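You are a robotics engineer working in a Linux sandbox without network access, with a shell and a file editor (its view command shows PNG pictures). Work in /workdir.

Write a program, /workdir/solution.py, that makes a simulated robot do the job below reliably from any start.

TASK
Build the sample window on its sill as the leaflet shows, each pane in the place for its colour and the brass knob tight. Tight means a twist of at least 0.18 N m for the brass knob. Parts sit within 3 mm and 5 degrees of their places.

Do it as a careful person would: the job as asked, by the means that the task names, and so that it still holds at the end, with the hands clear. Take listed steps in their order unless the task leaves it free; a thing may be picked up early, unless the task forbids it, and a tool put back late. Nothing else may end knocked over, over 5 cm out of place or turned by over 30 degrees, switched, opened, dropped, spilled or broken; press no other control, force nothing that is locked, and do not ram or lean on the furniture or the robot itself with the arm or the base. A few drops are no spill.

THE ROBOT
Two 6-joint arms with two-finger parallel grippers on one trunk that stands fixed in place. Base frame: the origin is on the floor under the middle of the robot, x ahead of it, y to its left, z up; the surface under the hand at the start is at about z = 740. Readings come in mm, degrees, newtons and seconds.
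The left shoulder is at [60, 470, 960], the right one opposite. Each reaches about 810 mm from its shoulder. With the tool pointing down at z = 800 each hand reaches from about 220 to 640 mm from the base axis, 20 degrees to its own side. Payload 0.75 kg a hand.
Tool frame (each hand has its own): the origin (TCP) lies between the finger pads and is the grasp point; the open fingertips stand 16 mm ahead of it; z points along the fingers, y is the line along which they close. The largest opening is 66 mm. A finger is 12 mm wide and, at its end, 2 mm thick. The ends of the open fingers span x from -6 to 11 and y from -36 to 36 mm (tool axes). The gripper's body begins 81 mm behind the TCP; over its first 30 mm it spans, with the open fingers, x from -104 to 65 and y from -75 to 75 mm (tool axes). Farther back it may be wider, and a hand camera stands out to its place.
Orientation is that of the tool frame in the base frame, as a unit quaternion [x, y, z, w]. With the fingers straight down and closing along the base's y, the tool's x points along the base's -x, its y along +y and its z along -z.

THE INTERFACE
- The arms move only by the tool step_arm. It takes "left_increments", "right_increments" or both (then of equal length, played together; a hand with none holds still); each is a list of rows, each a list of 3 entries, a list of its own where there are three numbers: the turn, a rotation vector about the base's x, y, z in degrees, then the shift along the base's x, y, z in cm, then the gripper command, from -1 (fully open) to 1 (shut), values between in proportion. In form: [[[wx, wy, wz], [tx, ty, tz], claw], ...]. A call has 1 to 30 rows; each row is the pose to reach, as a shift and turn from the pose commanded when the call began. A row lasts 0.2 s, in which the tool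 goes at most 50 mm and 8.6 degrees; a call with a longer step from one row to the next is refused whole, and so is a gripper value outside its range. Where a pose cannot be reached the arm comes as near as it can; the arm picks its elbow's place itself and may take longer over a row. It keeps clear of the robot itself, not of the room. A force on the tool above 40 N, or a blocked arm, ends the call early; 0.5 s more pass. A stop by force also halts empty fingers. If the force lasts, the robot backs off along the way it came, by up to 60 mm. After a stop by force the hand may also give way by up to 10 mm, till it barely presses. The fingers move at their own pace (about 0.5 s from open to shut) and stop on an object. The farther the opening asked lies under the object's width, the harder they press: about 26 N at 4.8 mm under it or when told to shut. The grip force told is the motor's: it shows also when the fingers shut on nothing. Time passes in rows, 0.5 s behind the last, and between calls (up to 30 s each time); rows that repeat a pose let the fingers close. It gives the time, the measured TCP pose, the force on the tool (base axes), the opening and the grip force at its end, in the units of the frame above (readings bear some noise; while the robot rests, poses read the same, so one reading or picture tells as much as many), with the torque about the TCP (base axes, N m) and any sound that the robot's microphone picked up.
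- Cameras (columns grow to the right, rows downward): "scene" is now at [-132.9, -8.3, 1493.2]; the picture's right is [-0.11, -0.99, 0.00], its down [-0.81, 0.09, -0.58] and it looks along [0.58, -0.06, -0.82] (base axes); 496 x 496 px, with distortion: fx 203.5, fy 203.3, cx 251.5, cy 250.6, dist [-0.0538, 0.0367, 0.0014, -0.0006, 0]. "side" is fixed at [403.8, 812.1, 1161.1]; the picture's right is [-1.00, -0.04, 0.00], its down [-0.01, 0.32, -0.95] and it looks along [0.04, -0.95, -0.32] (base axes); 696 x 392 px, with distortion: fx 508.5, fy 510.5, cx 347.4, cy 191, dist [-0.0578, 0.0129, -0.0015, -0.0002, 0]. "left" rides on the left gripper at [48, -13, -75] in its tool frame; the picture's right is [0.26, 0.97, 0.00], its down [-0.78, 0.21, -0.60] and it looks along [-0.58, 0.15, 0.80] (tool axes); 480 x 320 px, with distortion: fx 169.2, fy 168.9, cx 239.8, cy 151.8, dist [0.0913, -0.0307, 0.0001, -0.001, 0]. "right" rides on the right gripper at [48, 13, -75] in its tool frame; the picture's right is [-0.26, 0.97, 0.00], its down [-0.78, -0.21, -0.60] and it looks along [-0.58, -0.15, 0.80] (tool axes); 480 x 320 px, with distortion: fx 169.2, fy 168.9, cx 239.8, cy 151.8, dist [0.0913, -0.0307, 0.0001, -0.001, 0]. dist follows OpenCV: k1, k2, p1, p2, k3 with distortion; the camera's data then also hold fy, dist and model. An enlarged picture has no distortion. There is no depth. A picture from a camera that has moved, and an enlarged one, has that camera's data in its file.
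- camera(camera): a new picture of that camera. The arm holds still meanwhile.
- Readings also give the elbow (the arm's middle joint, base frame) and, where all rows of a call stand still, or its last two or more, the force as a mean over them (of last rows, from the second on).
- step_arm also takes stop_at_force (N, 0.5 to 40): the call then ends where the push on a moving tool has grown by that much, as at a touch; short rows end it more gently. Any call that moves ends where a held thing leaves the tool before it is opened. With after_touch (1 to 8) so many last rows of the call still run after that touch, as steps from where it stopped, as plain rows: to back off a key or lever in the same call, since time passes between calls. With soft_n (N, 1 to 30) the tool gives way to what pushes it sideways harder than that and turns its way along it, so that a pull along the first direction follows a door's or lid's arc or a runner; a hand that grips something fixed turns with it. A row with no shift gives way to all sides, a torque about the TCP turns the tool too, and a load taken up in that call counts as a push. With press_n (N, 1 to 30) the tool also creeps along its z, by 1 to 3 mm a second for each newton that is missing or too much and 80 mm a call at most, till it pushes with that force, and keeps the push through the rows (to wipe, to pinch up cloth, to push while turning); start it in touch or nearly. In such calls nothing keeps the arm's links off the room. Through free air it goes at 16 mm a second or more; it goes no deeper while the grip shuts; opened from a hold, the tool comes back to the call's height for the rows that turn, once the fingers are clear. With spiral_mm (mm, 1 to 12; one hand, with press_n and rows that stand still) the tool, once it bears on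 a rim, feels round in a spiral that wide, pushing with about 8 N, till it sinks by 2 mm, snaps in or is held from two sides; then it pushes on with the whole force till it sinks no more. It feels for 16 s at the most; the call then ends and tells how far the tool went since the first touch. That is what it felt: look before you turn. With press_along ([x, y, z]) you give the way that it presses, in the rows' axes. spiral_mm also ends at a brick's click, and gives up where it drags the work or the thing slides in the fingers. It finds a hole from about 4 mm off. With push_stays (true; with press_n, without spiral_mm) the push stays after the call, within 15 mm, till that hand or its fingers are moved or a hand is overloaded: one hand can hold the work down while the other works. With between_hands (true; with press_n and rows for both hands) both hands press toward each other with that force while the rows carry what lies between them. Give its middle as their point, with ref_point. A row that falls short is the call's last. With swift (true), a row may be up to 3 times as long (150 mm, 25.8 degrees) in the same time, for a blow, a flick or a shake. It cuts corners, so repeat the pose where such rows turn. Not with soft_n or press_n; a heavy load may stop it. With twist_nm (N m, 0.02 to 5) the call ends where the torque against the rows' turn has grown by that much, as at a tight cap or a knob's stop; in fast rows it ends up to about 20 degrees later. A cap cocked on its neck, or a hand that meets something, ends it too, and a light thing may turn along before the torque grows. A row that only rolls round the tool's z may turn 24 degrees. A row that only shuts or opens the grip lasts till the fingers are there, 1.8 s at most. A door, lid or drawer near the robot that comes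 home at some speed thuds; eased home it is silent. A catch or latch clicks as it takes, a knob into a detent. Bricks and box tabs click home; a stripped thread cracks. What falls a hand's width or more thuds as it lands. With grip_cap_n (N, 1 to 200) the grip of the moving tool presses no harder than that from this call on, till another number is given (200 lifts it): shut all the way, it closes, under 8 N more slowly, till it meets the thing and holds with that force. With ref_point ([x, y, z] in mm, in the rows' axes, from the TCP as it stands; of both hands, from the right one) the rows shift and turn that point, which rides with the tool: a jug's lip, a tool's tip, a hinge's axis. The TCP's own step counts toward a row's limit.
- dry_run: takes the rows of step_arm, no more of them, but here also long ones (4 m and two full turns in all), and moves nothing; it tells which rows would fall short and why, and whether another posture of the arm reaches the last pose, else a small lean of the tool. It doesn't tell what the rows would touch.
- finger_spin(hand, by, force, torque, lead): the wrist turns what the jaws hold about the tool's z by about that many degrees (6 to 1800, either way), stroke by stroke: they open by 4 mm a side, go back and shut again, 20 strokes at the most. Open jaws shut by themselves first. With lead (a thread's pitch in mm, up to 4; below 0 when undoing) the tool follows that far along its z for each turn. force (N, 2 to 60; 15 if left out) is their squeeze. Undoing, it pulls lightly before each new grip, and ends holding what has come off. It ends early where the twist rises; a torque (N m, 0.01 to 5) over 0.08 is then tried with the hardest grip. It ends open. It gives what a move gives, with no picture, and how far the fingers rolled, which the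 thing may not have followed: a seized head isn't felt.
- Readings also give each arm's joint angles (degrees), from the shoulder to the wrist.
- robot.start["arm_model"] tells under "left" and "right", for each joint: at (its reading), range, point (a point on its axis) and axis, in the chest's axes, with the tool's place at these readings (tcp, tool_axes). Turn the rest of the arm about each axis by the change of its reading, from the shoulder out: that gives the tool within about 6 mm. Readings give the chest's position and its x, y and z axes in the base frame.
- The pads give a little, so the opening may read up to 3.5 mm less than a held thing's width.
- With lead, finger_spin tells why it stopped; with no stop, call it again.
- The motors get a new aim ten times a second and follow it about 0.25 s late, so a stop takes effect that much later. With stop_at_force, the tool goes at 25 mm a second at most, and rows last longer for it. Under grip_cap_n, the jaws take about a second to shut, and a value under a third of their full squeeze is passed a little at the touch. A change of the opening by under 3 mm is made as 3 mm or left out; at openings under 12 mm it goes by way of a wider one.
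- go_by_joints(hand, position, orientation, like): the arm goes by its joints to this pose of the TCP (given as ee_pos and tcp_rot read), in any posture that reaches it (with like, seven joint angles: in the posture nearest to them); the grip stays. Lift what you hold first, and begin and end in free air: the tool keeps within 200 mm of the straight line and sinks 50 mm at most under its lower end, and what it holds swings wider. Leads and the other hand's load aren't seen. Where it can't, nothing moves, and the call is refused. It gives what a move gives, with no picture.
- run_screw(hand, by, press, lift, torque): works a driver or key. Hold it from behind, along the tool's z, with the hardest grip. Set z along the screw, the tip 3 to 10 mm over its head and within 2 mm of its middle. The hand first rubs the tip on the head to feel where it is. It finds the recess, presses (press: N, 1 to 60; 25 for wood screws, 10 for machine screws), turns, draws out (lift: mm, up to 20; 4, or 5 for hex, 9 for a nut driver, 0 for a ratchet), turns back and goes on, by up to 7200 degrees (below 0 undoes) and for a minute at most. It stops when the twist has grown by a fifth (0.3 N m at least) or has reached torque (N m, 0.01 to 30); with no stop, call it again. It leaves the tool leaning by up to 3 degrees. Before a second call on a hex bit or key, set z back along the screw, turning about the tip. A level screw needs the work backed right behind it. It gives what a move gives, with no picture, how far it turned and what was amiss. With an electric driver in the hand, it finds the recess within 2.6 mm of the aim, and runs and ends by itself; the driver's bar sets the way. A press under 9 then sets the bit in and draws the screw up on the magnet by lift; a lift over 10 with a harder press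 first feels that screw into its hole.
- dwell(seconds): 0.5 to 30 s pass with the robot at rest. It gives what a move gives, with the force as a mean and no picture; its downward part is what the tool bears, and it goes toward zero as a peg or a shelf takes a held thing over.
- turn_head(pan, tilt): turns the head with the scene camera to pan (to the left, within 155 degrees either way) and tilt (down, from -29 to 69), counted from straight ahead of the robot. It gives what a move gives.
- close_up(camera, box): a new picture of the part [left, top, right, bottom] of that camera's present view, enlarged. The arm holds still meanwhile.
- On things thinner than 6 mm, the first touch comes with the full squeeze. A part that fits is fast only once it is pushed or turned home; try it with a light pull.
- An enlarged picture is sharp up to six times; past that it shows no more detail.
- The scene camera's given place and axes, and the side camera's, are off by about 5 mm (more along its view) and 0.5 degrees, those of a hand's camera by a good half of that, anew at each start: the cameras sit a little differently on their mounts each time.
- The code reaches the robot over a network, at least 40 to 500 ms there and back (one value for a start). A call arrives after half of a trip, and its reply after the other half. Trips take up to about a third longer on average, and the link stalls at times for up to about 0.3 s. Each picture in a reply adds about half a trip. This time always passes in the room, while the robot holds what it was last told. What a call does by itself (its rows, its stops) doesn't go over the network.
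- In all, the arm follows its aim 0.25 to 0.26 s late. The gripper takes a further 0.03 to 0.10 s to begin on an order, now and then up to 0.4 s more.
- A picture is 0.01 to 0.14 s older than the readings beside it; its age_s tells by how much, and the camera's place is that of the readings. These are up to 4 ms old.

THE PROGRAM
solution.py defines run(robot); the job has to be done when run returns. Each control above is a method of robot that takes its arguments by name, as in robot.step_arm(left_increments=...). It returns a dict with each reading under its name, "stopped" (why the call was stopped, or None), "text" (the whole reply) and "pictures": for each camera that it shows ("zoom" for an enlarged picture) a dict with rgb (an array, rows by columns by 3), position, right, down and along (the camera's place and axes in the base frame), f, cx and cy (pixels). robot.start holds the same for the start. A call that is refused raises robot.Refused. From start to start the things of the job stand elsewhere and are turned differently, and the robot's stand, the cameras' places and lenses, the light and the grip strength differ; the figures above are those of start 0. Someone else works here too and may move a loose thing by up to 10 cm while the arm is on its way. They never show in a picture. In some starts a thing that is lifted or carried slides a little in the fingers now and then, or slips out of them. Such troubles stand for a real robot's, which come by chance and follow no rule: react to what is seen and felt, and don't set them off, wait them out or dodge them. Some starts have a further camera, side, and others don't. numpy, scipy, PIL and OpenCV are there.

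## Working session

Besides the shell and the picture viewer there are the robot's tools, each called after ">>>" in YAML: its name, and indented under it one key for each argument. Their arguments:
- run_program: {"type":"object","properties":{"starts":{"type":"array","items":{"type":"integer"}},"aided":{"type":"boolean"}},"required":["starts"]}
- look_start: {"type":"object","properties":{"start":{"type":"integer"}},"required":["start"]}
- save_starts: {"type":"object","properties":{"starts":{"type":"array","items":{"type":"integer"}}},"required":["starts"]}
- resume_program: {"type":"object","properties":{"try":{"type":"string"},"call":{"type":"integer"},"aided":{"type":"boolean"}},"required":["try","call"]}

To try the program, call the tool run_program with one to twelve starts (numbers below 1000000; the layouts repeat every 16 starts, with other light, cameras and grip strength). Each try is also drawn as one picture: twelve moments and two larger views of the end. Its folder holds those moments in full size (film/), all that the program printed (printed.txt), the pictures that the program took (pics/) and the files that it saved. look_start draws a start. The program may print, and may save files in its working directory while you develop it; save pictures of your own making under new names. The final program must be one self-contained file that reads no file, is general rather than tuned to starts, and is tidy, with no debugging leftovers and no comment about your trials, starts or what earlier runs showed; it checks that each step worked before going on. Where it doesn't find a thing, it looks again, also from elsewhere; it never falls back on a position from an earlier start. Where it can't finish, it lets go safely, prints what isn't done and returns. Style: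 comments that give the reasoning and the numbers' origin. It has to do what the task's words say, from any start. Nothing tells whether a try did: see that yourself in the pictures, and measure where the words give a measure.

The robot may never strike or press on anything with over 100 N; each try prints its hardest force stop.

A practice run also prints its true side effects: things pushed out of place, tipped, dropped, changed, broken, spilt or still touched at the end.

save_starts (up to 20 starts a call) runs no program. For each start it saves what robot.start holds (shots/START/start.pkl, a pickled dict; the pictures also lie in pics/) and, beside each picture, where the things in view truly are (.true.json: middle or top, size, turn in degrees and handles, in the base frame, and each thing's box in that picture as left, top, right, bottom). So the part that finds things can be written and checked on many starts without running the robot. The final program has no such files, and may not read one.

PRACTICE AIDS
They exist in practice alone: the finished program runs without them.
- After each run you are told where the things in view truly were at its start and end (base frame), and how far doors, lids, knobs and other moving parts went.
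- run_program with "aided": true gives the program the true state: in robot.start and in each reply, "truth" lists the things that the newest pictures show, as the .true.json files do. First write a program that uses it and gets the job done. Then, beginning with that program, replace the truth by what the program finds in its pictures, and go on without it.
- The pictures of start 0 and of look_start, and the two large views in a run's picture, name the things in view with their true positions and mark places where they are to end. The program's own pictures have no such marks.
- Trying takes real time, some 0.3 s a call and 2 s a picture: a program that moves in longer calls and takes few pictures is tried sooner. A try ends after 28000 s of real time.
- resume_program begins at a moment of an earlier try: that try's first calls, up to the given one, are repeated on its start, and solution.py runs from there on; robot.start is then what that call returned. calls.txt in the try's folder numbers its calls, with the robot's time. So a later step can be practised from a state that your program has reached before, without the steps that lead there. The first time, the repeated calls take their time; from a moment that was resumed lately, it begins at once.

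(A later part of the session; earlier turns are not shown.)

```bash
cd /workdir && cat src/a_base.py src/b_shapes.py
```

```text
"""Builds the sample window: posts, lower panes, bars, upper panes, head rail, knob.

The parts fit within about half a millimetre, but the arms are soft and lie degrees away from
their readings. So one filter estimates the errors of arms and cameras together with the pose of
every part, from the parts' edges in close-ups, and each move is aimed through that estimate.
Lengths are mm and angles radians unless a name or comment says degrees.
"""
import itertools

import cv2
import numpy as np
from scipy import ndimage
from scipy.spatial import ConvexHull
from scipy.spatial.transform import Rotation

# ---------------------------------------------------------------- rigid motions

DEG = np.pi / 180


def norm(v, axis=None):
    return np.linalg.norm(v, axis=axis)


def unit(v):
    return np.asarray(v, float) / norm(v)


def frame(place=(0, 0, 0), axes=None):
    pose = np.eye(4)
    pose[:3, 3] = place
    if axes is not None:
        pose[:3, :3] = axes
    return pose


def turn(axis, angle):
    pose = np.eye(4)
    i, j = {'x': (1, 2), 'y': (2, 0), 'z': (0, 1)}[axis]
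    pose[i, i] = pose[j, j] = np.cos(angle)
    pose[j, i] = np.sin(angle)
    pose[i, j] = -pose[j, i]
    return pose


def inv(pose):
    return frame(-pose[:3, :3].T @ pose[:3, 3], pose[:3, :3].T)


def apply(pose, points):
    return np.asarray(points, float) @ pose[:3, :3].T + pose[:3, 3]


def raised(pose, height):
    return frame((0, 0, height)) @ pose


def backed(pose, distance):
    return pose @ frame((0, 0, -distance))


def nudge(step):
    """The pose for a shift and a rotation vector."""
    return frame(step[:3], cv2.Rodrigues(np.array(step[3:], float))[0])


def gap(a, b):
    """Shift and rotation vector from pose a to pose b, in a's axes."""
    d = inv(a) @ b
    return np.r_[d[:3, 3], Rotation.from_matrix(d[:3, :3]).as_rotvec()]


def adjoint(pose):
    """Maps a small motion in the pose's own axes to the same motion about the base origin."""
    out = np.zeros((6, 6))
    out[:3, :3] = out[3:, 3:] = pose[:3, :3]
    out[:3, 3:] = np.cross(pose[:3, 3], pose[:3, :3].T).T
    return out


def spread(shift, degrees):
    """Six standard deviations from a shift and an angle, each one number or three."""
    return np.r_[np.ones(3) * shift, np.ones(3) * degrees * DEG]


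# ---------------------------------------------------------------- the arms' kinematics

# Link lengths and ranges are those of robot.start["arm_model"], whose third joint is fixed. The
# elbow's and the wrist's ranges end here 7 or 8 degrees before they are straight.
SIDES = {'left': 1, 'right': -1}
OTHER = {'left': 'right', 'right': 'left'}
UPPER_ARM, FOREARM, HAND = (59.55, 0, 300), 300, 199.74
LOWEST = np.radians([-175, -104, 18, -175, 8, -175])
HIGHEST = np.radians([175, 70, 178, 175, 126, 175])
JOINT_AXES = 'zyyzyz'
JOINT_STEPS = [frame(p) for p in ((0, 0, 0), (0, 0, 0), UPPER_ARM, (0, 0, FOREARM), (0, 0, 0), (0, 0, 0))]
TOOL_STEP = frame((0, 0, HAND))


def shoulder(hand):
    return np.array([60, 470 * SIDES[hand], 960.])


def chain(hand, q):
    """The frames behind each of the six joints, then the tool's."""
    pose, frames = frame(shoulder(hand)), []
    for step, axis, angle in zip(JOINT_STEPS, JOINT_AXES, q):
        pose = pose @ step @ turn(axis, angle)
        frames.append(pose)
    return frames + [pose @ TOOL_STEP]


def forward(hand, q):
    return chain(hand, q)[-1]


def inverse(hand, pose):
    """Joint angles (elbow up, wrist not flipped) for a tool pose or many; NaN where too far."""
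    x, y, z = (pose[..., :3, 3] - HAND * pose[..., :3, 2] - shoulder(hand)).T
    upper, skew = norm(UPPER_ARM), np.arctan2(UPPER_ARM[0], UPPER_ARM[2])
    cosine = (x * x + y * y + z * z - upper ** 2 - FOREARM ** 2) / (2 * upper * FOREARM)
    bend, waist = np.arccos(np.where(np.abs(cosine) <= 1, cosine, np.nan)), np.arctan2(y, x)
    slope = np.arctan2(np.hypot(x, y), z) + bend - np.arctan2(FOREARM * np.sin(bend), upper + FOREARM * cosine)
    # The tool's axes along the base's, then along the forearm's, which slopes that far from upright.
    x, y, z = pose[..., 0, :3].T, pose[..., 1, :3].T, pose[..., 2, :3].T
    x, y = np.cos(waist) * x + np.sin(waist) * y, np.cos(waist) * y - np.sin(waist) * x
    x, z = np.cos(slope) * x - np.sin(slope) * z, np.sin(slope) * x + np.cos(slope) * z
    return np.array([waist, slope - bend - skew, bend + skew, np.arctan2(y[2], x[2]),
                     np.arccos(np.clip(z[2], -1, 1)), np.arctan2(z[1], -z[0])]).T


def joint_room(q):
    """Angle left to the nearest end of a range, the stretched elbow or the straight wrist."""
    return np.nan_to_num(np.minimum(q - LOWEST, HIGHEST - q).min(-1), nan=-1)


def pointing(place, heading, tilt):
    """A tool pose that leans by tilt from straight down toward the heading."""
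    return frame(place) @ turn('z', heading) @ turn('y', np.pi - tilt)


# ---------------------------------------------------------------- shapes

TABLE = 740
# Rough colours under even light; only the steps between neighbouring colours are compared.
COLOURS = {'table': (105, 103, 105), 'wood': (160, 110, 68), 'white': (215, 207, 203),
           'dark': (42, 42, 45), 'hole': (70, 45, 28), 'brass': (190, 150, 60),
           'robot': (45, 43, 43), 'finger': (40, 38, 38), 'unknown': (120, 115, 105),
           'bronze': (120, 65, 40), 'green': (50, 140, 70), 'frosted': (205, 200, 205),
           'blue': (50, 85, 180), 'red': (180, 48, 50)}
OPACITY = {'bronze': .5, 'green': .5, 'frosted': .75, 'blue': .55}


class Solid:
    """A convex piece of one material, with its face planes and edges."""

    def __init__(self, corners, stuff):
        self.corners, self.stuff = np.array(corners, float), stuff
        hull = ConvexHull(self.corners)
        _, first = np.unique(np.round(hull.equations, 4) + 0., axis=0, return_index=True)
        self.planes = hull.equations[np.sort(first)]
        on = (np.abs(self.corners @ self.planes[:, :3].T + self.planes[:, 3]) < 1e-3).astype(int)
        self.edges = np.argwhere(np.triu(on @ on.T >= 2, 1))
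        low, high = self.corners.min(0), self.corners.max(0)
        self.middle, self.half = (low + high) / 2, (high - low) / 2


def box(xs, ys, zs, stuff):
    return Solid(list(itertools.product(xs, ys, zs)), stuff)


def loft(sections, stuff):
    """A solid through rectangles, each given as (x range, y range, z)."""
    return Solid([(x, y, z) for xs, ys, z in sections for x in xs for y in ys], stuff)


def lathe(x, profile, stuff, sides=16):
    """A round solid about the vertical through x, from (radius, z) pairs."""
    mean = 2 / (1 + np.cos(np.pi / sides))
    return Solid([(x + mean * r * np.cos(a), mean * r * np.sin(a), z)
                  for r, z in profile for a in np.arange(sides) * 2 * np.pi / sides], stuff)


def pm(size, middle=0):
    return middle - size, middle + size


# The parts' sizes were measured in close-ups. In every part x runs along the window's width,
# y through it and z up; a post's origin is its shoulder, the sill's and the blocks' their top.
PITCH, POST, TENON, GROOVE = 124, 147, 22, 3.15
DOWEL, STUD = 14, 30


def post(core, top):
    return [box(pm(13), (GROOVE, 12), (0, POST), 'white'), box(pm(13), (-12, -GROOVE), (0, POST), 'white'),
            box(core, pm(GROOVE), (0, POST), 'white'), top,
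            loft([(pm(6), pm(7.5), 0), (pm(6), pm(7.5), 2 - TENON), (pm(4), pm(5.5), -TENON)], 'wood')]


SHAPES = {
    'sill': [box(pm(170), pm(50), (-30, -27), 'dark'), box(pm(165), pm(45), (-27, 0), 'wood'),
             box(pm(PITCH), pm(GROOVE), (-1, .02), 'hole')]
    + [box(pm(6.5, x), pm(8), (-1, .02), 'hole') for x in (-PITCH, 0, PITCH)],
    'post block': [box(pm(40), pm(105), (-28, 0), 'wood')],
    'pane block': [box(pm(65), pm(100), (-20, 0), 'wood')]
    + [box(pm(58), pm(3, y), (-1, .02), 'hole') for y in (-75, -25, 25, 75)],
    'stile': post((-13, 6), lathe(0, [(4, POST), (4, POST + DOWEL - 2.7), (2.3, POST + DOWEL)], 'wood')),
    'mullion': post(pm(6), lathe(0, [(3, POST), (3, POST + STUD)], 'brass')),
    'bar': [box(pm(48.3), (3, 10), pm(8), 'white'), box(pm(48.3), (-10, -3), pm(8), 'white'),
            box(pm(48.3), pm(3), pm(4.5), 'white'),
            box((48.3, 55.5), pm(2.5), pm(4.5), 'wood'), box((-55.5, -48.3), pm(2.5), pm(4.5), 'wood')],
    'rail': [box(pm(145), pm(14), pm(9), 'white')]
    + [lathe(x, [(r, 8), (r, 9.02)], 'hole', 8) for x, r in ((-PITCH, 4.45), (0, 3.6), (PITCH, 4.45))],
    'knob': [lathe(0, [(10, 0), (10, 7.5)], 'brass'), lathe(0, [(13.7, 7.5), (13.7, 21.6), (10.8, 23.5)], 'brass')],
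    'level': [box(pm(225), pm(11), (0, 52), 'red')],
    'leaflet': [loft([(pm(210), pm(96), 0), (pm(210), (73, 77), 245)], 'white')],
}
for tint in OPACITY:
    SHAPES[tint] = [loft([(pm(53), pm(2.5), -36), (pm(55.5), pm(2.5), -33.5),
                          (pm(55.5), pm(2.5), 33.5), (pm(53), pm(2.5), 36)], tint)]
TABLE_TOP = box((165, 1000), pm(750), (700, TABLE), 'table')
DECK = box((-300, 157), pm(700), (700, 883), 'robot')

# The gripper in its tool frame, measured in pictures of it; a finger's y counts from its pad.
FINGER_TIP = [((-4.2, 5.85), (-.3, 1.1), 16), ((-18.5, 14), (3.6, 19.4), -25)]
FINGER_ROOT = [((-20, 15), (3.6, 20), -25), ((-28, 26), (4, 26), -36), ((-26, 22), (5, 27), -48),
               ((-20, 20), (7, 27), -72)]
FINGER_BOXES = [((-6, 7), (0, 3.5), (11, 16)), ((-8.5, 8.5), (0, 6.5), (4, 11)), ((-12, 10.5), (0, 11), (-6, 4)),
                ((-16, 13), (2, 16), (-16, -6)), ((-20, 16), (3, 20), (-26, -16)), ((-24, 20), (4, 23), (-30, -26)),
                ((-27, 24), (4, 25), (-34, -30)), ((-28, 26), (4, 27), (-48, -34)), ((-21, 21), (6, 27), (-72, -48))]
HAND_BODY = [box((-35, 28), pm(76), (-95, -69), 'robot'), box((-40, 25), pm(26), (-135, -95), 'robot'),
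             box(pm(35), pm(35), (-225, -135), 'robot'), box((-112, -35), pm(26), (-137, -87), 'robot')]
LENS_BOX = {hand: box((25, 68), pm(16, -15 * side), (-98, -70), 'robot') for hand, side in SIDES.items()}
ARM_LINKS = {1: box((-30, 80), pm(32), (0, 320), 'robot'), 2: box(pm(32), pm(32), (-30, FOREARM), 'robot')}
FINGER_SOLIDS = [loft(FINGER_TIP, 'finger'), loft(FINGER_ROOT, 'robot')]
FINGER_BLOCKS = [box(*b, 'robot') for b in FINGER_BOXES]


def fingers(tool, opening, solids):
    """(pose, solid) of both fingers; the second is the mirror image of the first."""
    pad = frame((0, opening / 2, 0))
    return [(pose, s) for pose in (tool @ pad, tool @ np.diag([1., -1, 1, 1]) @ pad) for s in solids]


class Boxes:
    """Oriented boxes, for clearance tests."""

    def __init__(self, middle, axes, half):
        self.middle, self.axes, self.half = middle, axes, half

    @classmethod
    def of(cls, pieces):
        pieces = [(pose, s) for pose, s in pieces if s.stuff != 'hole']
        return cls(np.array([apply(pose, s.middle) for pose, s in pieces]).reshape(-1, 3),
                   np.array([pose[:3, :3] for pose, _ in pieces]).reshape(-1, 3, 3),
                   np.array([s.half for _, s in pieces]).reshape(-1, 3))

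    def at(self, pose):
        return Boxes(apply(pose, self.middle), pose[:3, :3] @ self.axes, self.half)

    def __add__(self, other):
        return Boxes(*(np.concatenate([getattr(self, k), getattr(other, k)]) for k in ('middle', 'axes', 'half')))

    def clearance(self, other, enough=40):
        """A lower bound of the distance (separating axes), negative if they overlap."""
        offset = other.middle[None] - self.middle[:, None]
        outside = np.abs(np.einsum('abi,bij->abj', offset, other.axes)) - other.half
        i, j = np.nonzero(norm(np.maximum(outside, 0), 2) - norm(self.half, 1)[:, None] < enough)
        if not len(i):
            return enough
        a, b = self.axes[i].transpose(0, 2, 1), other.axes[j].transpose(0, 2, 1)
        u, v = a[:, :, None], b[:, None]
        across = (u[..., [1, 2, 0]] * v[..., [2, 0, 1]] - u[..., [2, 0, 1]] * v[..., [1, 2, 0]]).reshape(-1, 9, 3)
        ways = np.concatenate([a, b, across / np.maximum(norm(across, 2), 1e-3)[..., None]], 1)
        apart = (np.abs(ways @ offset[i, j][..., None]) - np.abs(ways @ self.axes[i]) @ self.half[i][..., None]
                 - np.abs(ways @ other.axes[j]) @ other.half[j][..., None])
        return min(enough, apart.max(1).min())
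```

```bash
cd /workdir && cat src/h_job.py
```

```text
# ---------------------------------------------------------------- the job

LOOSE = ('rail', *BARS, 'knob')
TIGHT = .18  # N m, from the task
# Hand poses from which its camera sees what the deck or the window hides from the head; between
# them they turn each joint far enough to measure its zero.
LOOKOUTS = [(hand, pointing((x, y * side, 1010), heading * DEG * side, tilt * DEG) @ turn('z', roll * DEG * side))
            for hand, side in SIDES.items()
            for x, y, heading, tilt, roll in ((450, 330, -50, 10, 0), (270, 250, -90, 0, 0), (330, 330, 15, 0, 0),
                                              (500, 150, -60, 15, 90), (500, 50, 15, 60, -150))]


def corners_of(world, name):
    return apply(world.pose(name), np.vstack([s.corners for s in SHAPES[PARTS[name]]]))


class Job:
    """Takes the leaflet's steps, looking before and after each."""

    def __init__(self, robot):
        self.robot, self.rig = robot, Rig(robot)
        self.world = self.rig.world
        self.planner, self.finder = Planner(self.world), Finder(self.world)
        self.seated, self.homes, self.tight = {}, {}, False

    # ------------------------------------------------------------ getting about and looking

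    def go(self, hand, pose):
        corners = self.planner.path(hand, pose)
        if corners is None:
            raise Setback(f'the {hand} arm has no free way')
        self.rig.travel(hand, corners)

    def park(self, hand):
        if norm(gap(self.world.pose(hand), PARKED[hand])[:3]) > 40:
            self.go(hand, PARKED[hand])
        if hand in self.rig.astray:
            self.rig.jump(hand, forward(hand, self.rig.aim[hand]))

    def tiles(self):
        """Three close-ups of the head that together show the table."""
        return self.rig.shots(*[('scene', [(x, y + dy, z) for x, z in ((200, TABLE), (740, TABLE), (680, 950))
                                           for dy in (-220, 220)]) for y in (380, 0, -380)])

    def wake(self):
        """Lifts both arms, parks them out of the head's view, and finds the table and all on it."""
        rig, world = self.rig, self.world
        for hand in SIDES:
            low = 1090 - world.pose(hand)[2, 3]
            rig.play(hand, [rig.aim[hand] - np.eye(6)[1] * np.clip(low / 400, 0, 20 * DEG)])
        for hand in SIDES:
            rig.jump(hand, PARKED[hand])
        rig.read(self.robot.turn_head(pan=0, tilt=48))
        world.scene_camera = camera_pose(self.robot.camera(camera='scene')['pictures']['scene'])
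        pictures = self.tiles() + [rig.shoot('scene')]
        self.finder.table(pictures)
        self.finder.find(sorted(OBSTACLES), pictures)
        self.finder.find(('sill', *LOADS, *LOOSE), pictures[:3])
        world.absorb(rig.shots(('left',), ('right',)))
        self.hunt(True)

    def missing(self):
        return [name for name in PARTS if name not in self.world.carrier and name not in OBSTACLES]

    def survey(self):
        """Checks the places of the loose parts, and looks for missing ones, also with the hands."""
        for hand in SIDES:
            self.park(hand)
        pictures = self.tiles()
        for name in (*LOADS, *LOOSE):
            if self.world.carrier.get(name, 'sill') is None:
                self.finder.stayed(name, pictures)
        self.finder.find([n for n in self.missing() if PARTS[n] in STANDING], pictures)
        self.hunt()

    def hunt(self, throughout=False):
        """Looks from the hands' lookouts, till no part is missing or else throughout."""
        for hand, pose in LOOKOUTS:
            if (throughout or self.missing()) and not self.world.held(hand):
                self.park(OTHER[hand])
                if self.planner.path(hand, pose):
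                    self.go(hand, pose)
                    pictures = self.rig.shots((hand,), (hand, (450, 0, TABLE), 150))
                    self.world.absorb(pictures)
                    self.finder.find([n for n in self.missing() if PARTS[n] in STANDING], pictures)

    def absorb(self, pictures, name, slack, about=np.eye(4)):
        """Fits the estimate to pictures, and gives the share of a part's edges that are where it says.

        If they match poorly, it is tried again on the guess that the part has shifted by about slack.
        """
        world = self.world
        before = world.snapshot()
        count, share = world.absorb(pictures).get(name, (0, 0))
        if count and share < .7:
            after = world.snapshot()
            world.restore(before)
            world.loosen(name, slack, about)
            points, better = world.absorb(pictures).get(name, (0, 0))
            if better > share + .12 and points > count / 2:
                print('   SHIFTED', name, share, better, gap(after['relative'][name], world.relative[name]) / spread(1, 1))
                return better
            world.restore(after)
        return share

    def watch(self, hand, name, points=None):
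        """Pictures of a part by the head and a hand; close on some points if they are given."""
        whole = corners_of(self.world, name)
        return self.rig.shots(('scene', whole, 30), (hand,), (hand, whole if points is None else points, 20))

    def follow(self, hand, pictures, slip):
        """Refits the pose of a held part, which may have slid and turned between the pads."""
        name = self.world.held(hand)
        pads = inv(self.world.relative[name]) @ frame((0, 0, PAD))
        self.world.loosen(name, spread(slip, slip), pads)
        return self.absorb(pictures, name, spread((5, .3, 5), (.5, 7, .5)), pads)

    # ------------------------------------------------------------ taking, passing and laying down

    def clasp(self, hand, name, grip):
        """Comes to a part, makes sure that it is still there, and shuts the fingers on it."""
        rig, world = self.rig, self.world
        rig.grip(hand, grip.width + 2 * LEEWAY, 3)
        self.planner.tried.append((hand, world.pose(name) @ grip.pose))
        self.go(hand, backed(world.pose(name) @ grip.pose, BACK))
        for back, tolerance in ((22, 4), (0, 1.5)):
            pictures = self.watch(hand, name, apply(world.pose(name) @ grip.pose, [(0, y, PAD) for y in pm(grip.width)]))
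            if world.carrier[name] in SIDES:
                there = self.follow(world.carrier[name], pictures, .2) > .3
            elif world.carrier[name]:
                there = self.absorb(pictures, name, spread((4, 4, .3), (.5, .5, 4))) > .3
            else:
                there = self.finder.stayed(name, pictures)
            if not there:
                raise Setback(f'the {name} is not where it was')
            rig.reach(hand, backed(world.pose(name) @ grip.pose, back), [(0, 0, PAD)], tolerance)
        rig.grip(hand, 0, 6)
        print('   width', world.opening[hand], rig.reply[hand + '_gripper_force'], 'off', gap(world.pose(name) @ grip.pose, world.pose(hand)) / spread(1, 1))

    def take(self, hand, name, grip):
        """Clasps a part. The pads centre and square it; along them it keeps the place that it had."""
        world, giver = self.world, self.world.carrier[name]
        self.clasp(hand, name, grip)
        if abs(world.opening[hand] - grip.like.width + 1) > 3:
            raise Setback(f'the {name} is not between the fingers')
        off = gap(grip.pose, inv(world.pose(name)) @ world.pose(hand)) * (1, 0, 1, 0, 1, 0)
        world.put(name, hand, inv(grip.like.pose @ nudge(off)), spread(.05, .05))
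        world.loosen(name, spread((1.5, .3, 1.5), (.5, 2, .5)), inv(world.relative[name]) @ frame((0, 0, PAD)))
        if grip.width != grip.like.width:
            world.loosen(name, spread((4, .5, 2), 3), inv(world.relative[name]) @ frame((0, 0, PAD)))
        if giver in SIDES:
            self.release(giver)
            self.park(giver)
        else:
            self.rig.slide(hand, raised(world.pose(hand), BACK), 4)
        self.follow(hand, self.watch(hand, name), .2)

    def release(self, hand):
        self.rig.grip(hand, self.world.opening[hand] + 2 * LET_GO + 1, 4)
        self.rig.slide(hand, backed(self.world.pose(hand), BACK), 6)

    def hand_over(self, giver, name, pose, grip):
        self.go(giver, pose @ inv(self.world.relative[name]))
        self.follow(giver, self.watch(giver, name), 1)
        self.take(OTHER[giver], name, grip)

    def lay_down(self, hand, name, pose):
        rig, world = self.rig, self.world
        self.go(hand, raised(pose, BACK) @ inv(world.relative[name]))
        for height, tolerance in ((12, 4), (2, 2)):
            self.follow(hand, self.watch(hand, name), .5)
            rig.reach(hand, raised(pose, height) @ inv(world.relative[name]), [world.relative[name][:3, 3]], tolerance, 4)
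        rig.slide(hand, raised(pose, -1.5) @ inv(world.relative[name]), 1.5, False)
        off = gap(pose, world.pose(name))
        print('   laid', off / spread(1, 1))
        self.finder.stand(name, pose @ nudge(off * (1, 1, 0, 0, 0, 1)))
        self.release(hand)
        self.absorb(self.watch(hand, name), name, spread((10, 10, 0), (0, 0, 10)))

    def draw_near(self, block):
        """Pulls a block nearer if a part in it is out of reach. False if there was nothing to do."""
        world, plan = self.world, self.planner.pull(block)
        if plan:
            name, hand, grip, shift = plan
            print('pull', block, shift)
            self.homes.setdefault(block, world.pose(block))
            self.park(OTHER[hand])
            self.clasp(hand, name, grip)
            self.shove(hand, block, shift)
            self.release(hand)
            self.absorb(self.watch(hand, block), block, spread((10, 10, 0), (0, 0, 8)))
            print('   pulled', gap(self.homes[block], world.pose(block)) / spread(1, 1))
        return bool(plan)

    def shove(self, hand, block, shift):
        """Slides a block over the table; the soft arm lags, so a second stroke makes up for that."""
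        world = self.world
        start = world.pose(hand)
        self.rig.slide(hand, frame(shift) @ start, 2.5, False)
        lag = (shift - (world.pose(hand) - start)[:3, 3]) * (1, 1, 0)
        self.rig.slide(hand, frame(shift + lag * min(1, 10 / norm(lag))) @ start, 2.5, False, frame(shift) @ start)
        world.relative[block] = frame((world.pose(hand) - start)[:3, 3] * (1, 1, 0)) @ world.relative[block]
        world.loosen(block, spread((4, 4, 0), (0, 0, 4)))

    def push_back(self, block):
        """Returns a block to within 25 mm of where it stood."""
        rig, world = self.rig, self.world
        for _ in range(3):
            shift = (self.homes[block] - world.pose(block))[:3, 3] * (1, 1, 0)
            plan = self.planner.push(block, shift) if norm(shift) > 25 else None
            print('push', shift, plan is not None)
            if plan is None:
                return
            hand, tool = plan[0], inv(world.pose(block)) @ plan[1]
            self.park(OTHER[hand])
            rig.grip(hand, FULL_OPENING, 3)
            self.go(hand, backed(world.pose(block) @ tool, BACK))
            self.absorb(self.watch(hand, block), block, spread((10, 10, 0), (0, 0, 8)))
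            rig.reach(hand, world.pose(block) @ tool, [(0, 0, TIP)], 2.5)
            self.shove(hand, block, shift)
            rig.slide(hand, backed(frame(-5 * unit(shift)) @ world.pose(hand), BACK), 4)
            self.absorb(self.watch(hand, block), block, spread((10, 10, 0), (0, 0, 8)))

    # ------------------------------------------------------------ building

    def seat(self, hand, name, seat):
        """Lines a held part up over its guides, sinks it as far as the hand can follow, and lets go."""
        rig, world = self.rig, self.world

        def tool(height):
            return raised(world.pose('sill') @ seat.relative, height) @ inv(world.relative[name])

        def off():
            """The leading points against the mouths of their guides, in the sill's axes."""
            return (apply(inv(world.pose('sill')) @ world.pose(name), seat.leading)
                    - apply(raised(seat.relative, seat.entry), seat.leading))

        def look(slip=.2):
            mouths = apply(raised(world.pose('sill') @ seat.relative, seat.entry), seat.leading)
            share = self.follow(hand, rig.shots(('scene', corners_of(world, 'sill'), 0), ('scene', mouths, 50),
                                                (hand,), (hand, mouths, 25)), slip)
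            print('      seen %.2f' % share, off().ravel(), 'tilt', gap(world.pose('sill') @ seat.relative, world.pose(name))[3:] / DEG,
                  'hand', gap(inv(held), inv(world.relative[name])) / spread(1, 1), rig.reply[hand + '_contact_force'])

        held = world.relative[name]
        self.go(hand, tool(seat.entry + HOVER))
        look(1.5)
        fall = self.planner.fall(hand, name, seat)
        self.planner.tried.append((hand, tool(0)))
        rig.slide(hand, tool(seat.entry + 14))
        print('   q', world.joints[hand] / DEG, 'fall', fall)
        trim, swoops = np.zeros(6), 0
        for attempt in range(6):
            for k in range(10):
                height = 6 if swoops < 2 else 1.5
                swoops += 1
                trim += rig.swoop(hand, tool(seat.entry + height), trim, apply(world.relative[name], seat.leading)) / min(swoops, 6)
                print('     swoop', off().ravel())
                if height > 2:
                    look()
                elif (np.abs(off()[:, :2]) < seat.play * (1 + k / 8)).all() and off()[:, 2].max() < 2.8:
                    break
            rig.dip(hand, off()[:, 2].mean() + seat.bite + 1)
            look(.5)
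            if off()[:, 2].max() > -seat.bite:
                rig.dip(hand, 3)
                look(.5)
            if off()[:, 2].max() < -seat.bite:
                break
            print('   MISSED')
            rig.slide(hand, tool(seat.entry + 12), 4)
            look(1)
        else:
            raise Setback(f'the {name} does not go in')
        if fall < seat.entry - 16:
            rig.slide(hand, tool(seat.entry - 12), 1.5, False)
            look(.5)
        rig.slide(hand, tool(fall - 1), 3, False)
        look(.5)
        print('   let go at', off()[:, 2] + seat.entry)
        world.put(name, 'sill', seat.relative, spread((.7, .7, 2), .7))
        self.release(hand)
        share = self.absorb(self.watch(hand, name), name, spread((1, 1, 5 + fall / 2), (1, 5, 1)))
        left = gap(seat.relative, world.relative[name]) / spread(1, 1)
        print('   left', left, share, 'HUNG' if norm(left[:3]) > 2.2 or share < .4 else '')
        self.seated[name] = seat

    def fit(self, names, x, z):
        """Takes the handiest of these like parts to its place in the window."""
        world = self.world
        names = [n for n in names if n not in self.seated and n in world.carrier]
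        if not names:
            raise Setback('a part is not to be found')
        for _ in range(8):
            names = [n for n in names if world.carrier[n] in SIDES] or names
            routes = {n: r for n in names if (r := self.planner.route(n, seats_for(world.pose('sill'), n, x, z)))}
            if not routes:
                if not any(self.loosen_up(n) for n in names):
                    raise Setback(f'the {names[0]} is out of reach')
                continue
            name = min(routes, key=lambda n: routes[n][0])
            _, hand, grip, (act, *how) = routes[name]
            print(name, desc(hand, grip, world.pose(name)), act, 'cost %.1f' % routes[name][0])
            self.park(OTHER[hand])
            if world.carrier[name] != hand:
                self.take(hand, name, grip)
            if act == 'seat':
                return self.seat(hand, name, how[0])
            (self.hand_over if act == 'pass' else self.lay_down)(hand, name, *how)
        raise Setback(f'the {names[0]} finds no grip that serves')

    def loosen_up(self, name):
        """Does something that may bring a part within reach. False if nothing is left to try."""
        carrier = self.world.carrier[name]
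        if carrier in LOADS and self.draw_near(carrier):
            return True
        self.planner.dare += 2
        return self.planner.dare <= 4

    def fetch(self, name):
        """Brings a loose part to the front if the built window would cut it off."""
        world = self.world
        while not self.planner.starts(name, self.planner.room(name)) and self.loosen_up(name):
            pass
        seats = [s for names, x, z in STEPS if name in names for s in seats_for(world.pose('sill'), name, x, z)]
        route = self.planner.fetch(name, seats)
        if route:
            _, hand, grip, (_, pose) = route
            print('fetch', name, desc(hand, grip, world.pose(name)), pose[:2, 3])
            self.park(OTHER[hand])
            if world.carrier[name] != hand:
                self.take(hand, name, grip)
            self.lay_down(hand, name, pose)

    def tighten(self):
        """Screws the knob down, stroke by stroke, till the twist has passed TIGHT and the pads slip."""
        rig, world = self.rig, self.world

        def height():
            return apply(inv(world.pose('mullion')), world.pose('knob')[:3, 3])[2] - RAIL_TOP

        def tool(heading, sink=0):
            return frame(apply(world.pose('mullion'), (0, 0, RAIL_TOP + max(height(), 0) - sink))) @ turn('z', heading) @ grip.pose

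        def swing(start, end, step, sink=0, **options):
            headings = np.linspace(start, end, int(abs(end - start) / (step * DEG)) + 2)[1:]
            return rig.glide(hand, [world.readings_for(hand, tool(h, sink)) for h in headings], **options)

        plan = self.planner.strokes(apply(world.pose('mullion'), (0, 0, RAIL_TOP)))
        if plan is None:
            raise Setback('the knob is out of reach on its stud')
        hand, grip, first, last = plan
        print('strokes', desc(hand, grip, np.eye(4)), (first - last) / DEG)
        self.park(OTHER[hand])
        rig.grip(hand, grip.width + 2 * LEEWAY, 3)
        self.go(hand, backed(tool(first), BACK))
        world.absorb(self.watch(hand, 'knob'))
        rig.reach(hand, backed(tool(first), 22), [(0, 0, PAD)], 4)
        turned = stops = slips = 0
        while turned < 12 * 360 * DEG:
            world.absorb(rig.shots(('scene', world.pose('knob')[:3, 3], 160), (hand, apply(world.pose('knob'), (0, 0, 12)), 30)))
            home = height() < 1.5
            rig.reach(hand, tool(first), [(0, 0, PAD)], 1.2)
            rig.grip(hand, 0, 4)
            if abs(world.opening[hand] - grip.width + 1) > 3:
                raise Setback('the knob is not between the fingers')
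            # The thread catches under a light push. Two stops at the task's twist show that it is
            # home; three more strokes then take it as far as the pads' friction can.
            whole = swing(first, last, 3, 1.5 if turned < 2 * np.pi else .3, free=False, **({'twist_nm': TIGHT} if stops < 2 else {}))
            axes = world.pose(hand)[:3, :3] @ grip.pose[:3, :3].T
            stroke = (first + .3 - np.arctan2(axes[1, 0], axes[0, 0])) % (2 * np.pi) - .3
            slips += stops >= 2
            stops += home and not whole
            turned += stroke
            print('   stroke %.0f turned %.2f height %.1f stops %d slips %d' % (stroke / DEG, turned / 2 / np.pi, height(), stops, slips), rig.reply[hand + '_gripper_force'])
            world.relative['knob'] = raised(world.relative['knob'], -np.clip(stroke / (2 * np.pi), 0, max(height(), 0)))
            world.loosen('knob', spread((.2, .2, .4), .2))
            world.loosen('mullion', spread(.05, .1))
            rig.grip(hand, grip.width + 11, 3)
            if slips >= 3:
                break
            swing(first - stroke, first, 7)
        rig.slide(hand, backed(world.pose(hand), BACK), 6)
        world.absorb(self.watch(hand, 'knob'))
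        print('   knob height', height())
        self.tight = slips >= 3 and height() < 1.5
        if not self.tight:
            raise Setback('the knob does not come tight')

    # ------------------------------------------------------------ the whole

    def back_off(self):
        """After a setback: frees empty fingers, and draws both hands away from what they were at."""
        for hand in SIDES:
            if not self.world.held(hand) and self.rig.claw[hand] == 1:
                self.rig.grip(hand, self.world.opening[hand] + 2 * LEEWAY)
            pose = self.world.pose(hand)
            ways = [raised(pose, d) if self.world.held(hand) else backed(pose, d) for d in (BACK, 30, 15)]
            ways = [way for way in ways if joint_room(self.world.readings_for(hand, way)) > 0]
            if ways and norm(gap(pose, PARKED[hand])[:3]) > 40:
                self.rig.slide(hand, ways[0], 4)

    def attempt(self, step, *arguments):
        """Takes a step; after each setback, looks at all again and takes it anew."""
        for tries in range(5):
            try:
                if tries:
                    self.back_off()
                    self.survey()
                step(*arguments)
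                self.planner.dare, self.planner.tried = 0, []
                return
            except (Setback, self.robot.Refused) as setback:
                print('SETBACK', setback)
                reason = setback
        raise Setback(reason)

    def steps(self):
        for name in LOOSE:
            yield self.fetch, name
        for block in LOADS:
            yield self.draw_near, block
        for step in STEPS:
            yield self.fit, *step
        yield self.tighten,
        for block in self.homes:
            yield self.push_back, block
        for hand in SIDES:
            yield self.park, hand
```

```bash
cd /workdir && cat src/c_edges.py src/d_world.py
```

```text
# ---------------------------------------------------------------- edges in pictures

def camera_pose(picture):
    axes = np.array([picture['right'], picture['down'], picture['along']]).T
    return frame(picture['position'], Rotation.from_matrix(axes).as_matrix())


def project(picture, camera, points):
    seen = apply(inv(camera), points)
    return seen[..., :2] / np.maximum(seen[..., 2:], 1e-3) * picture['f'] + [picture['cx'], picture['cy']]


def rays(picture, camera, pixels):
    flat = (pixels - [picture['cx'], picture['cy']]) / picture['f']
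    ways = np.c_[flat, np.ones(len(flat))] @ camera[:3, :3].T
    return ways / norm(ways, 1)[:, None]


def cast(scene, eye, ways):
    """Traces rays through (name, pose, solid) pieces.

    Gives depth, piece and normal of the first hit, the colour seen, and the first opaque piece.
    """
    count = len(ways)
    depth, piece, normal = np.full((2, count), np.inf), np.full((2, count), -1), np.zeros((2, count, 3))
    for k, (_, pose, solid) in enumerate(scene):
        centre = apply(pose, solid.middle) - eye
        near = np.flatnonzero(centre @ centre - (ways @ centre) ** 2 < solid.half @ solid.half)
        if not len(near):
            continue
        faces = solid.planes[:, :3] @ pose[:3, :3].T
        slant = ways[near] @ faces.T
        slant[np.abs(slant) < 1e-12] = 1e-12
        along = -(solid.planes[:, 3] + faces @ (eye - pose[:3, 3])) / slant
        entries = np.where(slant < 0, along, -np.inf)
        entry, layer = entries.max(1), int(solid.stuff in OPACITY)
        hit = (entry < np.where(slant > 0, along, np.inf).min(1)) & (entry > 0) & (entry < depth[layer, near])
        i = near[hit]
        depth[layer, i], piece[layer, i], normal[layer, i] = entry[hit], k, faces[entries.argmax(1)[hit]]
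    glass = depth[1] < depth[0]
    colours = np.array([COLOURS[s.stuff] for _, _, s in scene] + [COLOURS['unknown']], float)
    cover = (np.array([OPACITY.get(s.stuff, 1) for _, _, s in scene] + [0])[piece[1]] * glass)[:, None]
    colour = colours[piece[0]] * (.74 + .26 * normal[0, :, 2:]) * (1 - cover) + .85 * cover * colours[piece[1]]
    first = glass.astype(int), np.arange(count)
    return depth[first], piece[first], normal[first], colour, piece[0]


def edge_points(picture, camera, scene, names, spacing=7):
    """Points on the named things' edges, spacing pixels apart: place, direction, piece, edge."""
    size, found = np.array(picture['rgb'].shape[1::-1]), [np.zeros((0, 8))]
    for k, (name, pose, solid) in enumerate(scene):
        if name not in names:
            continue
        corners = apply(pose, solid.corners)
        depth, pixels = apply(inv(camera), corners)[:, 2], project(picture, camera, corners)
        if depth.max() < 10 or depth.min() > 10 and ((pixels.max(0) < 0) | (pixels.min(0) > size)).any():
            continue
        for e, (a, b) in enumerate(solid.edges):
            length = norm(pixels[a] - pixels[b])
            if length < 2.5:
                continue
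            n = int(np.clip(length / spacing, 1, 300))
            t = (np.arange(n) + .5) / n
            if min(depth[a], depth[b]) > 10:
                t = t * depth[a] / (t * depth[a] + (1 - t) * depth[b])
            line = corners[b] - corners[a]
            found.append(np.c_[corners[a] + t[:, None] * line, np.tile([*unit(line), k, e], (n, 1))])
    found = np.vstack(found)
    pixels = project(picture, camera, found[:, :3])
    ahead = apply(inv(camera), found[:, :3])[:, 2] > 15
    return found[ahead & (pixels > 5).all(1) & (pixels < size - 6).all(1)]


def visible_edges(picture, camera, scene, names):
    """Those edge points that should show, with their pixel, normal and expected colour step."""
    found = edge_points(picture, camera, scene, names)
    points, own, eye = found[:, :3], found[:, 6].astype(int), camera[:3, 3]
    pixels = project(picture, camera, points)
    along = project(picture, camera, points + .1 * found[:, 3:6]) - pixels
    across = along[:, ::-1] * [1, -1] / (norm(along, 1)[:, None] + 1e-12)
    # Four rays across each point tell what lies on both sides, and whether that is wide enough.
    probes = np.vstack([pixels + k * across for k in (-2.5, -.3, .3, 2.5)])
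    depth, piece, normal, colour, behind = (a.reshape(4, len(points), *a.shape[1:])
                                            for a in cast(scene, eye, rays(picture, camera, probes)))
    distance = norm(points - eye, 1)
    close = .5 + 6 * distance / picture['f']
    labels = {}
    surface = np.array([labels.setdefault((n, s.stuff), len(labels)) for n, _, s in scene] + [-1])[piece]
    stuffs = np.array([s.stuff for _, _, s in scene] + ['unknown'])
    facing = (normal[:-1] * normal[1:]).sum(2)
    same = surface[1] == surface[2]
    jump = np.abs(np.minimum(depth[1], 1e5) - np.minimum(depth[2], 1e5)) > 2 * close
    shows = (((piece[1:3] == own) & (np.abs(depth[1:3] - distance) < close)).any(0)
             & (depth[1:3].min(0) > distance - close) & (surface[0] == surface[1]) & (surface[2] == surface[3])
             & (~same | ((facing[1] < .75) | jump) & (facing[0] > .9) & (facing[2] > .9) & (stuffs[own] != 'finger'))
             & ~(stuffs[piece] == 'robot').any(0))
    edges = dict(point=points, pixel=pixels, across=across, piece=own, line=own * 1000 + found[:, 7],
                 step=np.log(colour[3] / colour[0]), vague=(stuffs[behind] == 'unknown').any(0))
    return {k: v[shows] for k, v in edges.items()}


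# Log colour as brightness, red against blue, and green against both.
OPPONENTS = np.array([[1, 1, 1], [1.5, 0, -1.5], [-1, 2, -1]]).T / 3


def edge_matches(picture, edges, doubt, keep=5):
    """The likeliest picture edges across each point (doubt: pixels): offsets and weights."""
    reach = int(np.clip(3 * doubt.max() + 2, 5, 70))
    steps = np.arange(-reach - 3, reach + 4.)
    line = edges['pixel'][:, None] + steps[:, None] * edges['across'][:, None]
    along, image, profile = edges['across'][:, None, ::-1] * [1, -1], picture['rgb'].astype(np.float32), 0
    for k in range(-2, 3):
        at = (line + k * along).astype(np.float32)
        profile += cv2.remap(image, at[..., 0], at[..., 1], cv2.INTER_LINEAR, borderMode=cv2.BORDER_REPLICATE) / 5
    slope = norm(profile[:, 3:-1] - profile[:, 1:-3], 2)
    before, here, after = slope[:, :-2], slope[:, 1:-1], slope[:, 2:]
    offset = steps[3:-3] + .5 * (before - after) / np.minimum(before - 2 * here + after, -1e-6)
    log = np.log(profile + 6)
    step = (log[:, 5:-1] + log[:, 6:] - log[:, 1:-5] - log[:, :-6]) / 2 @ OPPONENTS
    expected = (edges['step'] @ OPPONENTS)[:, None]
    # Shading changes brightness much more than hue; an unknown background leaves both open.
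    width = ([.25, .06, .04] + [.25, .35, .35] * np.abs(expected) + edges['vague'][:, None, None] * [.6, .4, .3])
    contrast = norm(step * [1, 2, 2], 2)
    weight = ((here > before) & (here >= after)) * np.exp(-.5 * (((step - expected) / width) ** 2).sum(2))
    weight *= contrast ** 2 / (contrast ** 2 + .08 ** 2) * here ** 2 / (here ** 2 + 8 ** 2)
    best = np.argsort(-weight * np.exp(-.5 * (steps[3:-3] / (2 * doubt[:, None] + 3)) ** 2), 1)[:, :keep]
    return np.take_along_axis(offset, best, 1), np.take_along_axis(weight, best, 1)


def edge_slopes(picture, camera, edges):
    """How far each point moves across its edge (pixels) per small motion about the base origin."""
    seen, across = apply(inv(camera), edges['point']), edges['across']
    push = np.c_[across, -(across * seen[:, :2]).sum(1) / seen[:, 2]] * picture['f'] / seen[:, 2:] @ camera[:3, :3].T
    return np.c_[push, np.cross(edges['point'], push)]


class EdgeFit:
    """Robust fit of a state with unit prior to edge points that each have several matches."""
    STRAY = .03  # weight of the guess that none of a point's matches is its edge

    def __init__(self, slopes, offsets, weights, share, noise, prior):
        self.slopes, self.offsets, self.weights = slopes, offsets, weights
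        self.share, self.noise, self.prior = share, noise, prior

    def likeness(self, moved, width, rows=slice(None)):
        return self.weights[rows] * np.exp(-.5 * ((moved[..., None] - self.offsets[rows]) / width[:, None]) ** 2)

    def merit(self, moved, width, rows=slice(None)):
        return (self.share[rows] * np.log1p(self.likeness(moved, width, rows).sum(-1) / self.STRAY)).sum(-1)

    def value(self, state):
        return self.merit(self.slopes @ state, 1.5 * self.noise) - .5 * norm(state - self.prior) ** 2

    def settle(self, state, blurs):
        """Reweighted least squares from coarse to fine: state, information, matched share."""
        for blur in blurs:
            width = np.hypot(self.noise, blur)
            trust = self.likeness(self.slopes @ state, width)
            trust /= trust.sum(1, keepdims=True) + self.STRAY
            gain = self.share / width ** 2
            information = np.eye(len(state)) + (self.slopes.T * gain * trust.sum(1)) @ self.slopes
            state = np.linalg.solve(information, self.prior + self.slopes.T @ (gain * (trust * self.offsets).sum(1)))
        return state, information, trust.sum(1)

    def solve(self, groups, rng):
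        """Settles from where it stands, then from random starts within each group of directions."""
        best = self.settle(np.zeros(len(self.prior)), (2, 1.4, 1, .5, 0, 0))
        for ways in groups:
            slopes = self.slopes @ ways
            doubt = norm(slopes, 1)
            rows = rng.permutation(np.flatnonzero(doubt > 1.5))[:250]
            if len(rows) < 5:
                continue
            start, tries = best[0], rng.normal(size=(1200, ways.shape[1])) * rng.uniform(.3, 1.5, (1200, 1))
            merits = self.merit(self.slopes[rows] @ start + tries @ slopes[rows].T,
                                np.hypot(self.noise, .25 * doubt)[rows], rows) - .5 * (tries ** 2).sum(1)
            for k in np.argsort(-merits)[:5]:
                found = self.settle(start + ways @ tries[k], [b * doubt for b in (.25, .18, .12, .07, .04, .02, 0, 0)])
                if self.value(found[0]) > self.value(best[0]):
                    best = found
        return best


# ---------------------------------------------------------------- the estimate of robot and parts

# Errors of one arm and their size before any picture: its joints' zeros (the wrist's make up most
# of the stated 2 to 6 degrees), their give under gravity, their play (which changes with each
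# move), the seat of its fingers and that of its camera.
ARM_ERRORS = {'zero': np.radians([1, .6, .6, 2, 2, 2.5]), 'flex': np.full(6, .4 * DEG), 'play': np.full(6, .07 * DEG),
              'tool': spread(1.5, .3), 'mount': spread(2.2, .3)}
PADS = (2.2, 0, 0)  # "the tool" here is the TCP shifted to the pads' middle line
PARTS = {'sill': 'sill', 'post block': 'post block', 'pane block': 'pane block', 'mullion': 'mullion',
         'near stile': 'stile', 'far stile': 'stile', 'first bar': 'bar', 'second bar': 'bar',
         'rail': 'rail', 'knob': 'knob', 'leaflet': 'leaflet', 'level': 'level', **{tint: tint for tint in OPACITY}}
STILES, BARS, OBSTACLES = ('far stile', 'near stile'), ('first bar', 'second bar'), {'leaflet', 'level'}


class World:
    """A Kalman filter over the robot's errors and the parts' poses.

    A part's pose is kept relative to its carrier: the table (None), a hand or another part.
    """

    def __init__(self):
        sizes = {'scene': spread(4, .5)}
        sizes.update({(hand, k): v for hand in SIDES for k, v in ARM_ERRORS.items()})
        self.errors = {key: np.zeros(6) for key in sizes}
        self.errors.update({(hand, 'tool'): np.r_[PADS, 0, 0, 0] for hand in SIDES})
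        sizes.update({name: spread(1, 1) for name in PARTS})
        self.slot = {key: slice(6 * i, 6 * i + 6) for i, key in enumerate(sizes)}
        self.cov = np.diag(np.concatenate(list(sizes.values())) ** 2)
        self.carrier, self.relative, self.free_spots = {}, {}, []
        self.joints, self.opening, self.mount, self.scene_camera = {}, {}, {}, None
        self.table = box((330, 680), pm(480), (TABLE - 20, TABLE), 'table')  # within reach; measured later
        self.rng = np.random.default_rng(0)

    def snapshot(self):
        return {key: getattr(self, key).copy() for key in ('errors', 'cov', 'carrier', 'relative')}

    def restore(self, snapshot):
        vars(self).update({key: value.copy() for key, value in snapshot.items()})

    def bent_chain(self, hand, q):
        """The arm's true frames at these readings, the joints' motions and gravity's levers."""
        frames = chain(hand, q)
        axes = np.array([f[:3, 'xyz'.index(a)] for f, a in zip(frames, JOINT_AXES)])
        pivots = np.array([f[:3, 3] for f in frames[:6]])
        levers = np.cross(axes, backed(frames[6], HAND / 2)[:3, 3] - pivots)[:, 2] / 500
        e = {k: self.errors[hand, k] for k in ARM_ERRORS}
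        *frames, tcp = chain(hand, q + e['zero'] + e['play'] + e['flex'] * levers)
        return frames + [tcp @ nudge(e['tool'])], np.c_[np.cross(pivots, axes), axes].T, levers

    def locate(self, name, joints=None):
        """Pose of a hand or part, and its motion about the base origin per change of the state."""
        if name is None:
            return np.eye(4), np.zeros((6, len(self.cov)))
        if name in SIDES:
            frames, motions, levers = self.bent_chain(name, (joints or self.joints)[name])
            slopes = np.zeros((6, len(self.cov)))
            slopes[:, self.slot[name, 'tool']] = adjoint(frames[6])
            slopes[:, self.slot[name, 'zero']] = slopes[:, self.slot[name, 'play']] = motions
            slopes[:, self.slot[name, 'flex']] = motions * levers
            return frames[6], slopes
        pose, slopes = self.locate(self.carrier[name], joints)
        pose = pose @ self.relative[name]
        slopes[:, self.slot[name]] += adjoint(pose)
        return pose, slopes

    def camera(self, camera, joints=None):
        if camera == 'scene':
            key, (pose, slopes) = 'scene', self.locate(None)
            pose = self.scene_camera
        else:
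            key, (pose, slopes) = (camera, 'mount'), self.locate(camera, joints)
            pose = pose @ inv(nudge(self.errors[camera, 'tool'])) @ self.mount[camera]
            slopes[:, self.slot[camera, 'tool']] = 0
        pose = pose @ nudge(self.errors[key])
        slopes[:, self.slot[key]] += adjoint(pose)
        return pose, slopes

    def pose(self, name):
        return self.locate(name)[0]

    def doubt(self, name, against):
        """Standard deviations of a part's pose relative to another, in its own axes."""
        pose, slopes = self.locate(name)
        slopes = adjoint(inv(pose)) @ (slopes - self.locate(against)[1])
        return np.sqrt(np.diag(slopes @ self.cov @ slopes.T))

    def readings_for(self, hand, pose):
        """The joint readings at which the tool truly has this pose; NaN if it is too far."""
        q = inverse(hand, pose)
        for _ in range(4):
            if np.isnan(q).any():
                break
            q = inverse(hand, pose @ inv(self.bent_chain(hand, q)[0][6]) @ forward(hand, q))
        return q

    def put(self, name, carrier, relative, sizes):
        """Starts a part's estimate afresh."""
        self.carrier[name], self.relative[name] = carrier, relative
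        self.cov[self.slot[name]] = self.cov[:, self.slot[name]] = 0
        self.loosen(name, sizes)

    def load_of(self, carrier):
        return [name for name, its in self.carrier.items() if its == carrier]

    def forget(self, name):
        for part in self.load_of(name):
            self.forget(part)
        del self.carrier[name], self.relative[name]

    def loosen(self, name, sizes, about=np.eye(4)):
        """Adds doubt to a part's pose, about and along the axes of a frame in the part."""
        root = adjoint(about) * sizes
        self.cov[self.slot[name], self.slot[name]] += root @ root.T

    def hand_to(self, name, carrier):
        """Changes a part's carrier and keeps what is known of its pose."""
        (pose, slopes), (base, base_slopes) = self.locate(name), self.locate(carrier)
        change = np.eye(len(self.cov))
        change[self.slot[name]] = adjoint(inv(pose)) @ (slopes - base_slopes)
        self.cov = change @ self.cov @ change.T
        self.carrier[name], self.relative[name] = carrier, inv(base) @ pose
        self.loosen(name, spread(.02, .01))

    def moved(self, hand, q):
        """Takes new joint readings; the farther the arm went, the less is known of its play."""
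        if hand in self.joints:
            kept, slot = np.exp(-np.abs(q - self.joints[hand]).max() / (30 * DEG)), self.slot[hand, 'play']
            self.errors[hand, 'play'] *= kept
            self.cov[slot] *= kept
            self.cov[:, slot] *= kept
            self.cov[slot, slot] += np.diag(ARM_ERRORS['play'] ** 2 * (1 - kept ** 2))
        self.joints[hand] = q

    def held(self, hand):
        return next(iter(self.load_of(hand)), None)

    def pieces(self, names, joints=None):
        poses = {name: self.locate(name, joints)[0] for name in names}
        return [(name, pose, s) for name, pose in poses.items() for s in SHAPES[PARTS[name]]]

    def scene(self, picture):
        """All that a picture may show, as (name, pose, solid)."""
        scene = [('table', np.eye(4), self.table), ('deck', np.eye(4), DECK)] + self.pieces(self.carrier, picture['joints'])
        for hand in SIDES:
            frames = self.bent_chain(hand, picture['joints'][hand])[0]
            own = hand == picture['camera']
            scene += [(hand if own and s.stuff == 'finger' else 'robot', pose, s)
                      for pose, s in fingers(frames[6], picture['opening'][hand], FINGER_SOLIDS)]
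            if not own:
                scene += [('robot', frames[6], s) for s in HAND_BODY + [LENS_BOX[hand]]]
                scene += [('robot', frames[k], s) for k, s in ARM_LINKS.items()]
        return scene

    def measure(self, picture, names, root):
        """One picture's edge points as rows of the fit; root spans the present doubt."""
        camera, camera_slopes = self.camera(picture['camera'], picture['joints'])
        scene = self.scene(picture)
        edges = visible_edges(picture, camera, scene, names)
        if not len(edges['point']):
            return None
        owners, push = np.array([name for name, _, _ in scene])[edges['piece']], edge_slopes(picture, camera, edges)
        slopes = -push @ camera_slopes
        for name in set(owners):
            slopes[owners == name] += push[owners == name] @ self.locate(name, picture['joints'])[1]
        # Points of one line share its error; the shapes themselves are good to some 0.15 mm.
        _, line, count = np.unique(edges['line'], return_inverse=True, return_counts=True)
        noise = np.hypot(.6, np.where(owners == picture['camera'], .6, .15) * norm(push[:, :3], 1))
        return (slopes, *edge_matches(picture, edges, norm(slopes @ root, 1)), count[line] ** -.5, noise, owners)

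    def absorb(self, pictures, names=None):
        """Fits the state to the pictures. Gives, per part, its edge points and the share matched."""
        names = set(self.carrier) - OBSTACLES | set(SIDES) if names is None else set(names)
        root = np.linalg.cholesky(self.cov)
        unroot, total, doubt = np.linalg.inv(root), np.zeros(len(root)), root
        groups = [np.linalg.qr((self.camera(c)[1] @ root).T)[0] for c in sorted({p['camera'] for p in pictures})]
        groups += [np.linalg.qr(unroot[:, self.slot[name]])[0] for name in self.carrier if name in names]
        for attempt in range(6):
            rows = [r for r in (self.measure(p, names, doubt) for p in pictures) if r]
            if not rows:
                return {}
            slopes, offsets, weights, share, noise, owners = (np.concatenate(c) for c in zip(*rows))
            fit = EdgeFit(slopes @ root, offsets, weights, share, noise, -total)
            step, information, matched = fit.solve(groups if attempt == 0 else [], self.rng)
            total += step
            change = root @ step
            for key in self.errors:
                self.errors[key] = self.errors[key] + change[self.slot[key]]
            for name in self.relative:
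                self.relative[name] = self.relative[name] @ nudge(change[self.slot[name]])
            doubt = root @ np.linalg.cholesky(np.linalg.inv(information))
            if np.percentile(np.abs(fit.slopes @ step), 98) < 1.5:
                break
        self.cov = doubt @ doubt.T
        return {name: ((owners == name).sum(), matched[owners == name].mean()) for name in map(str, set(owners))}
```

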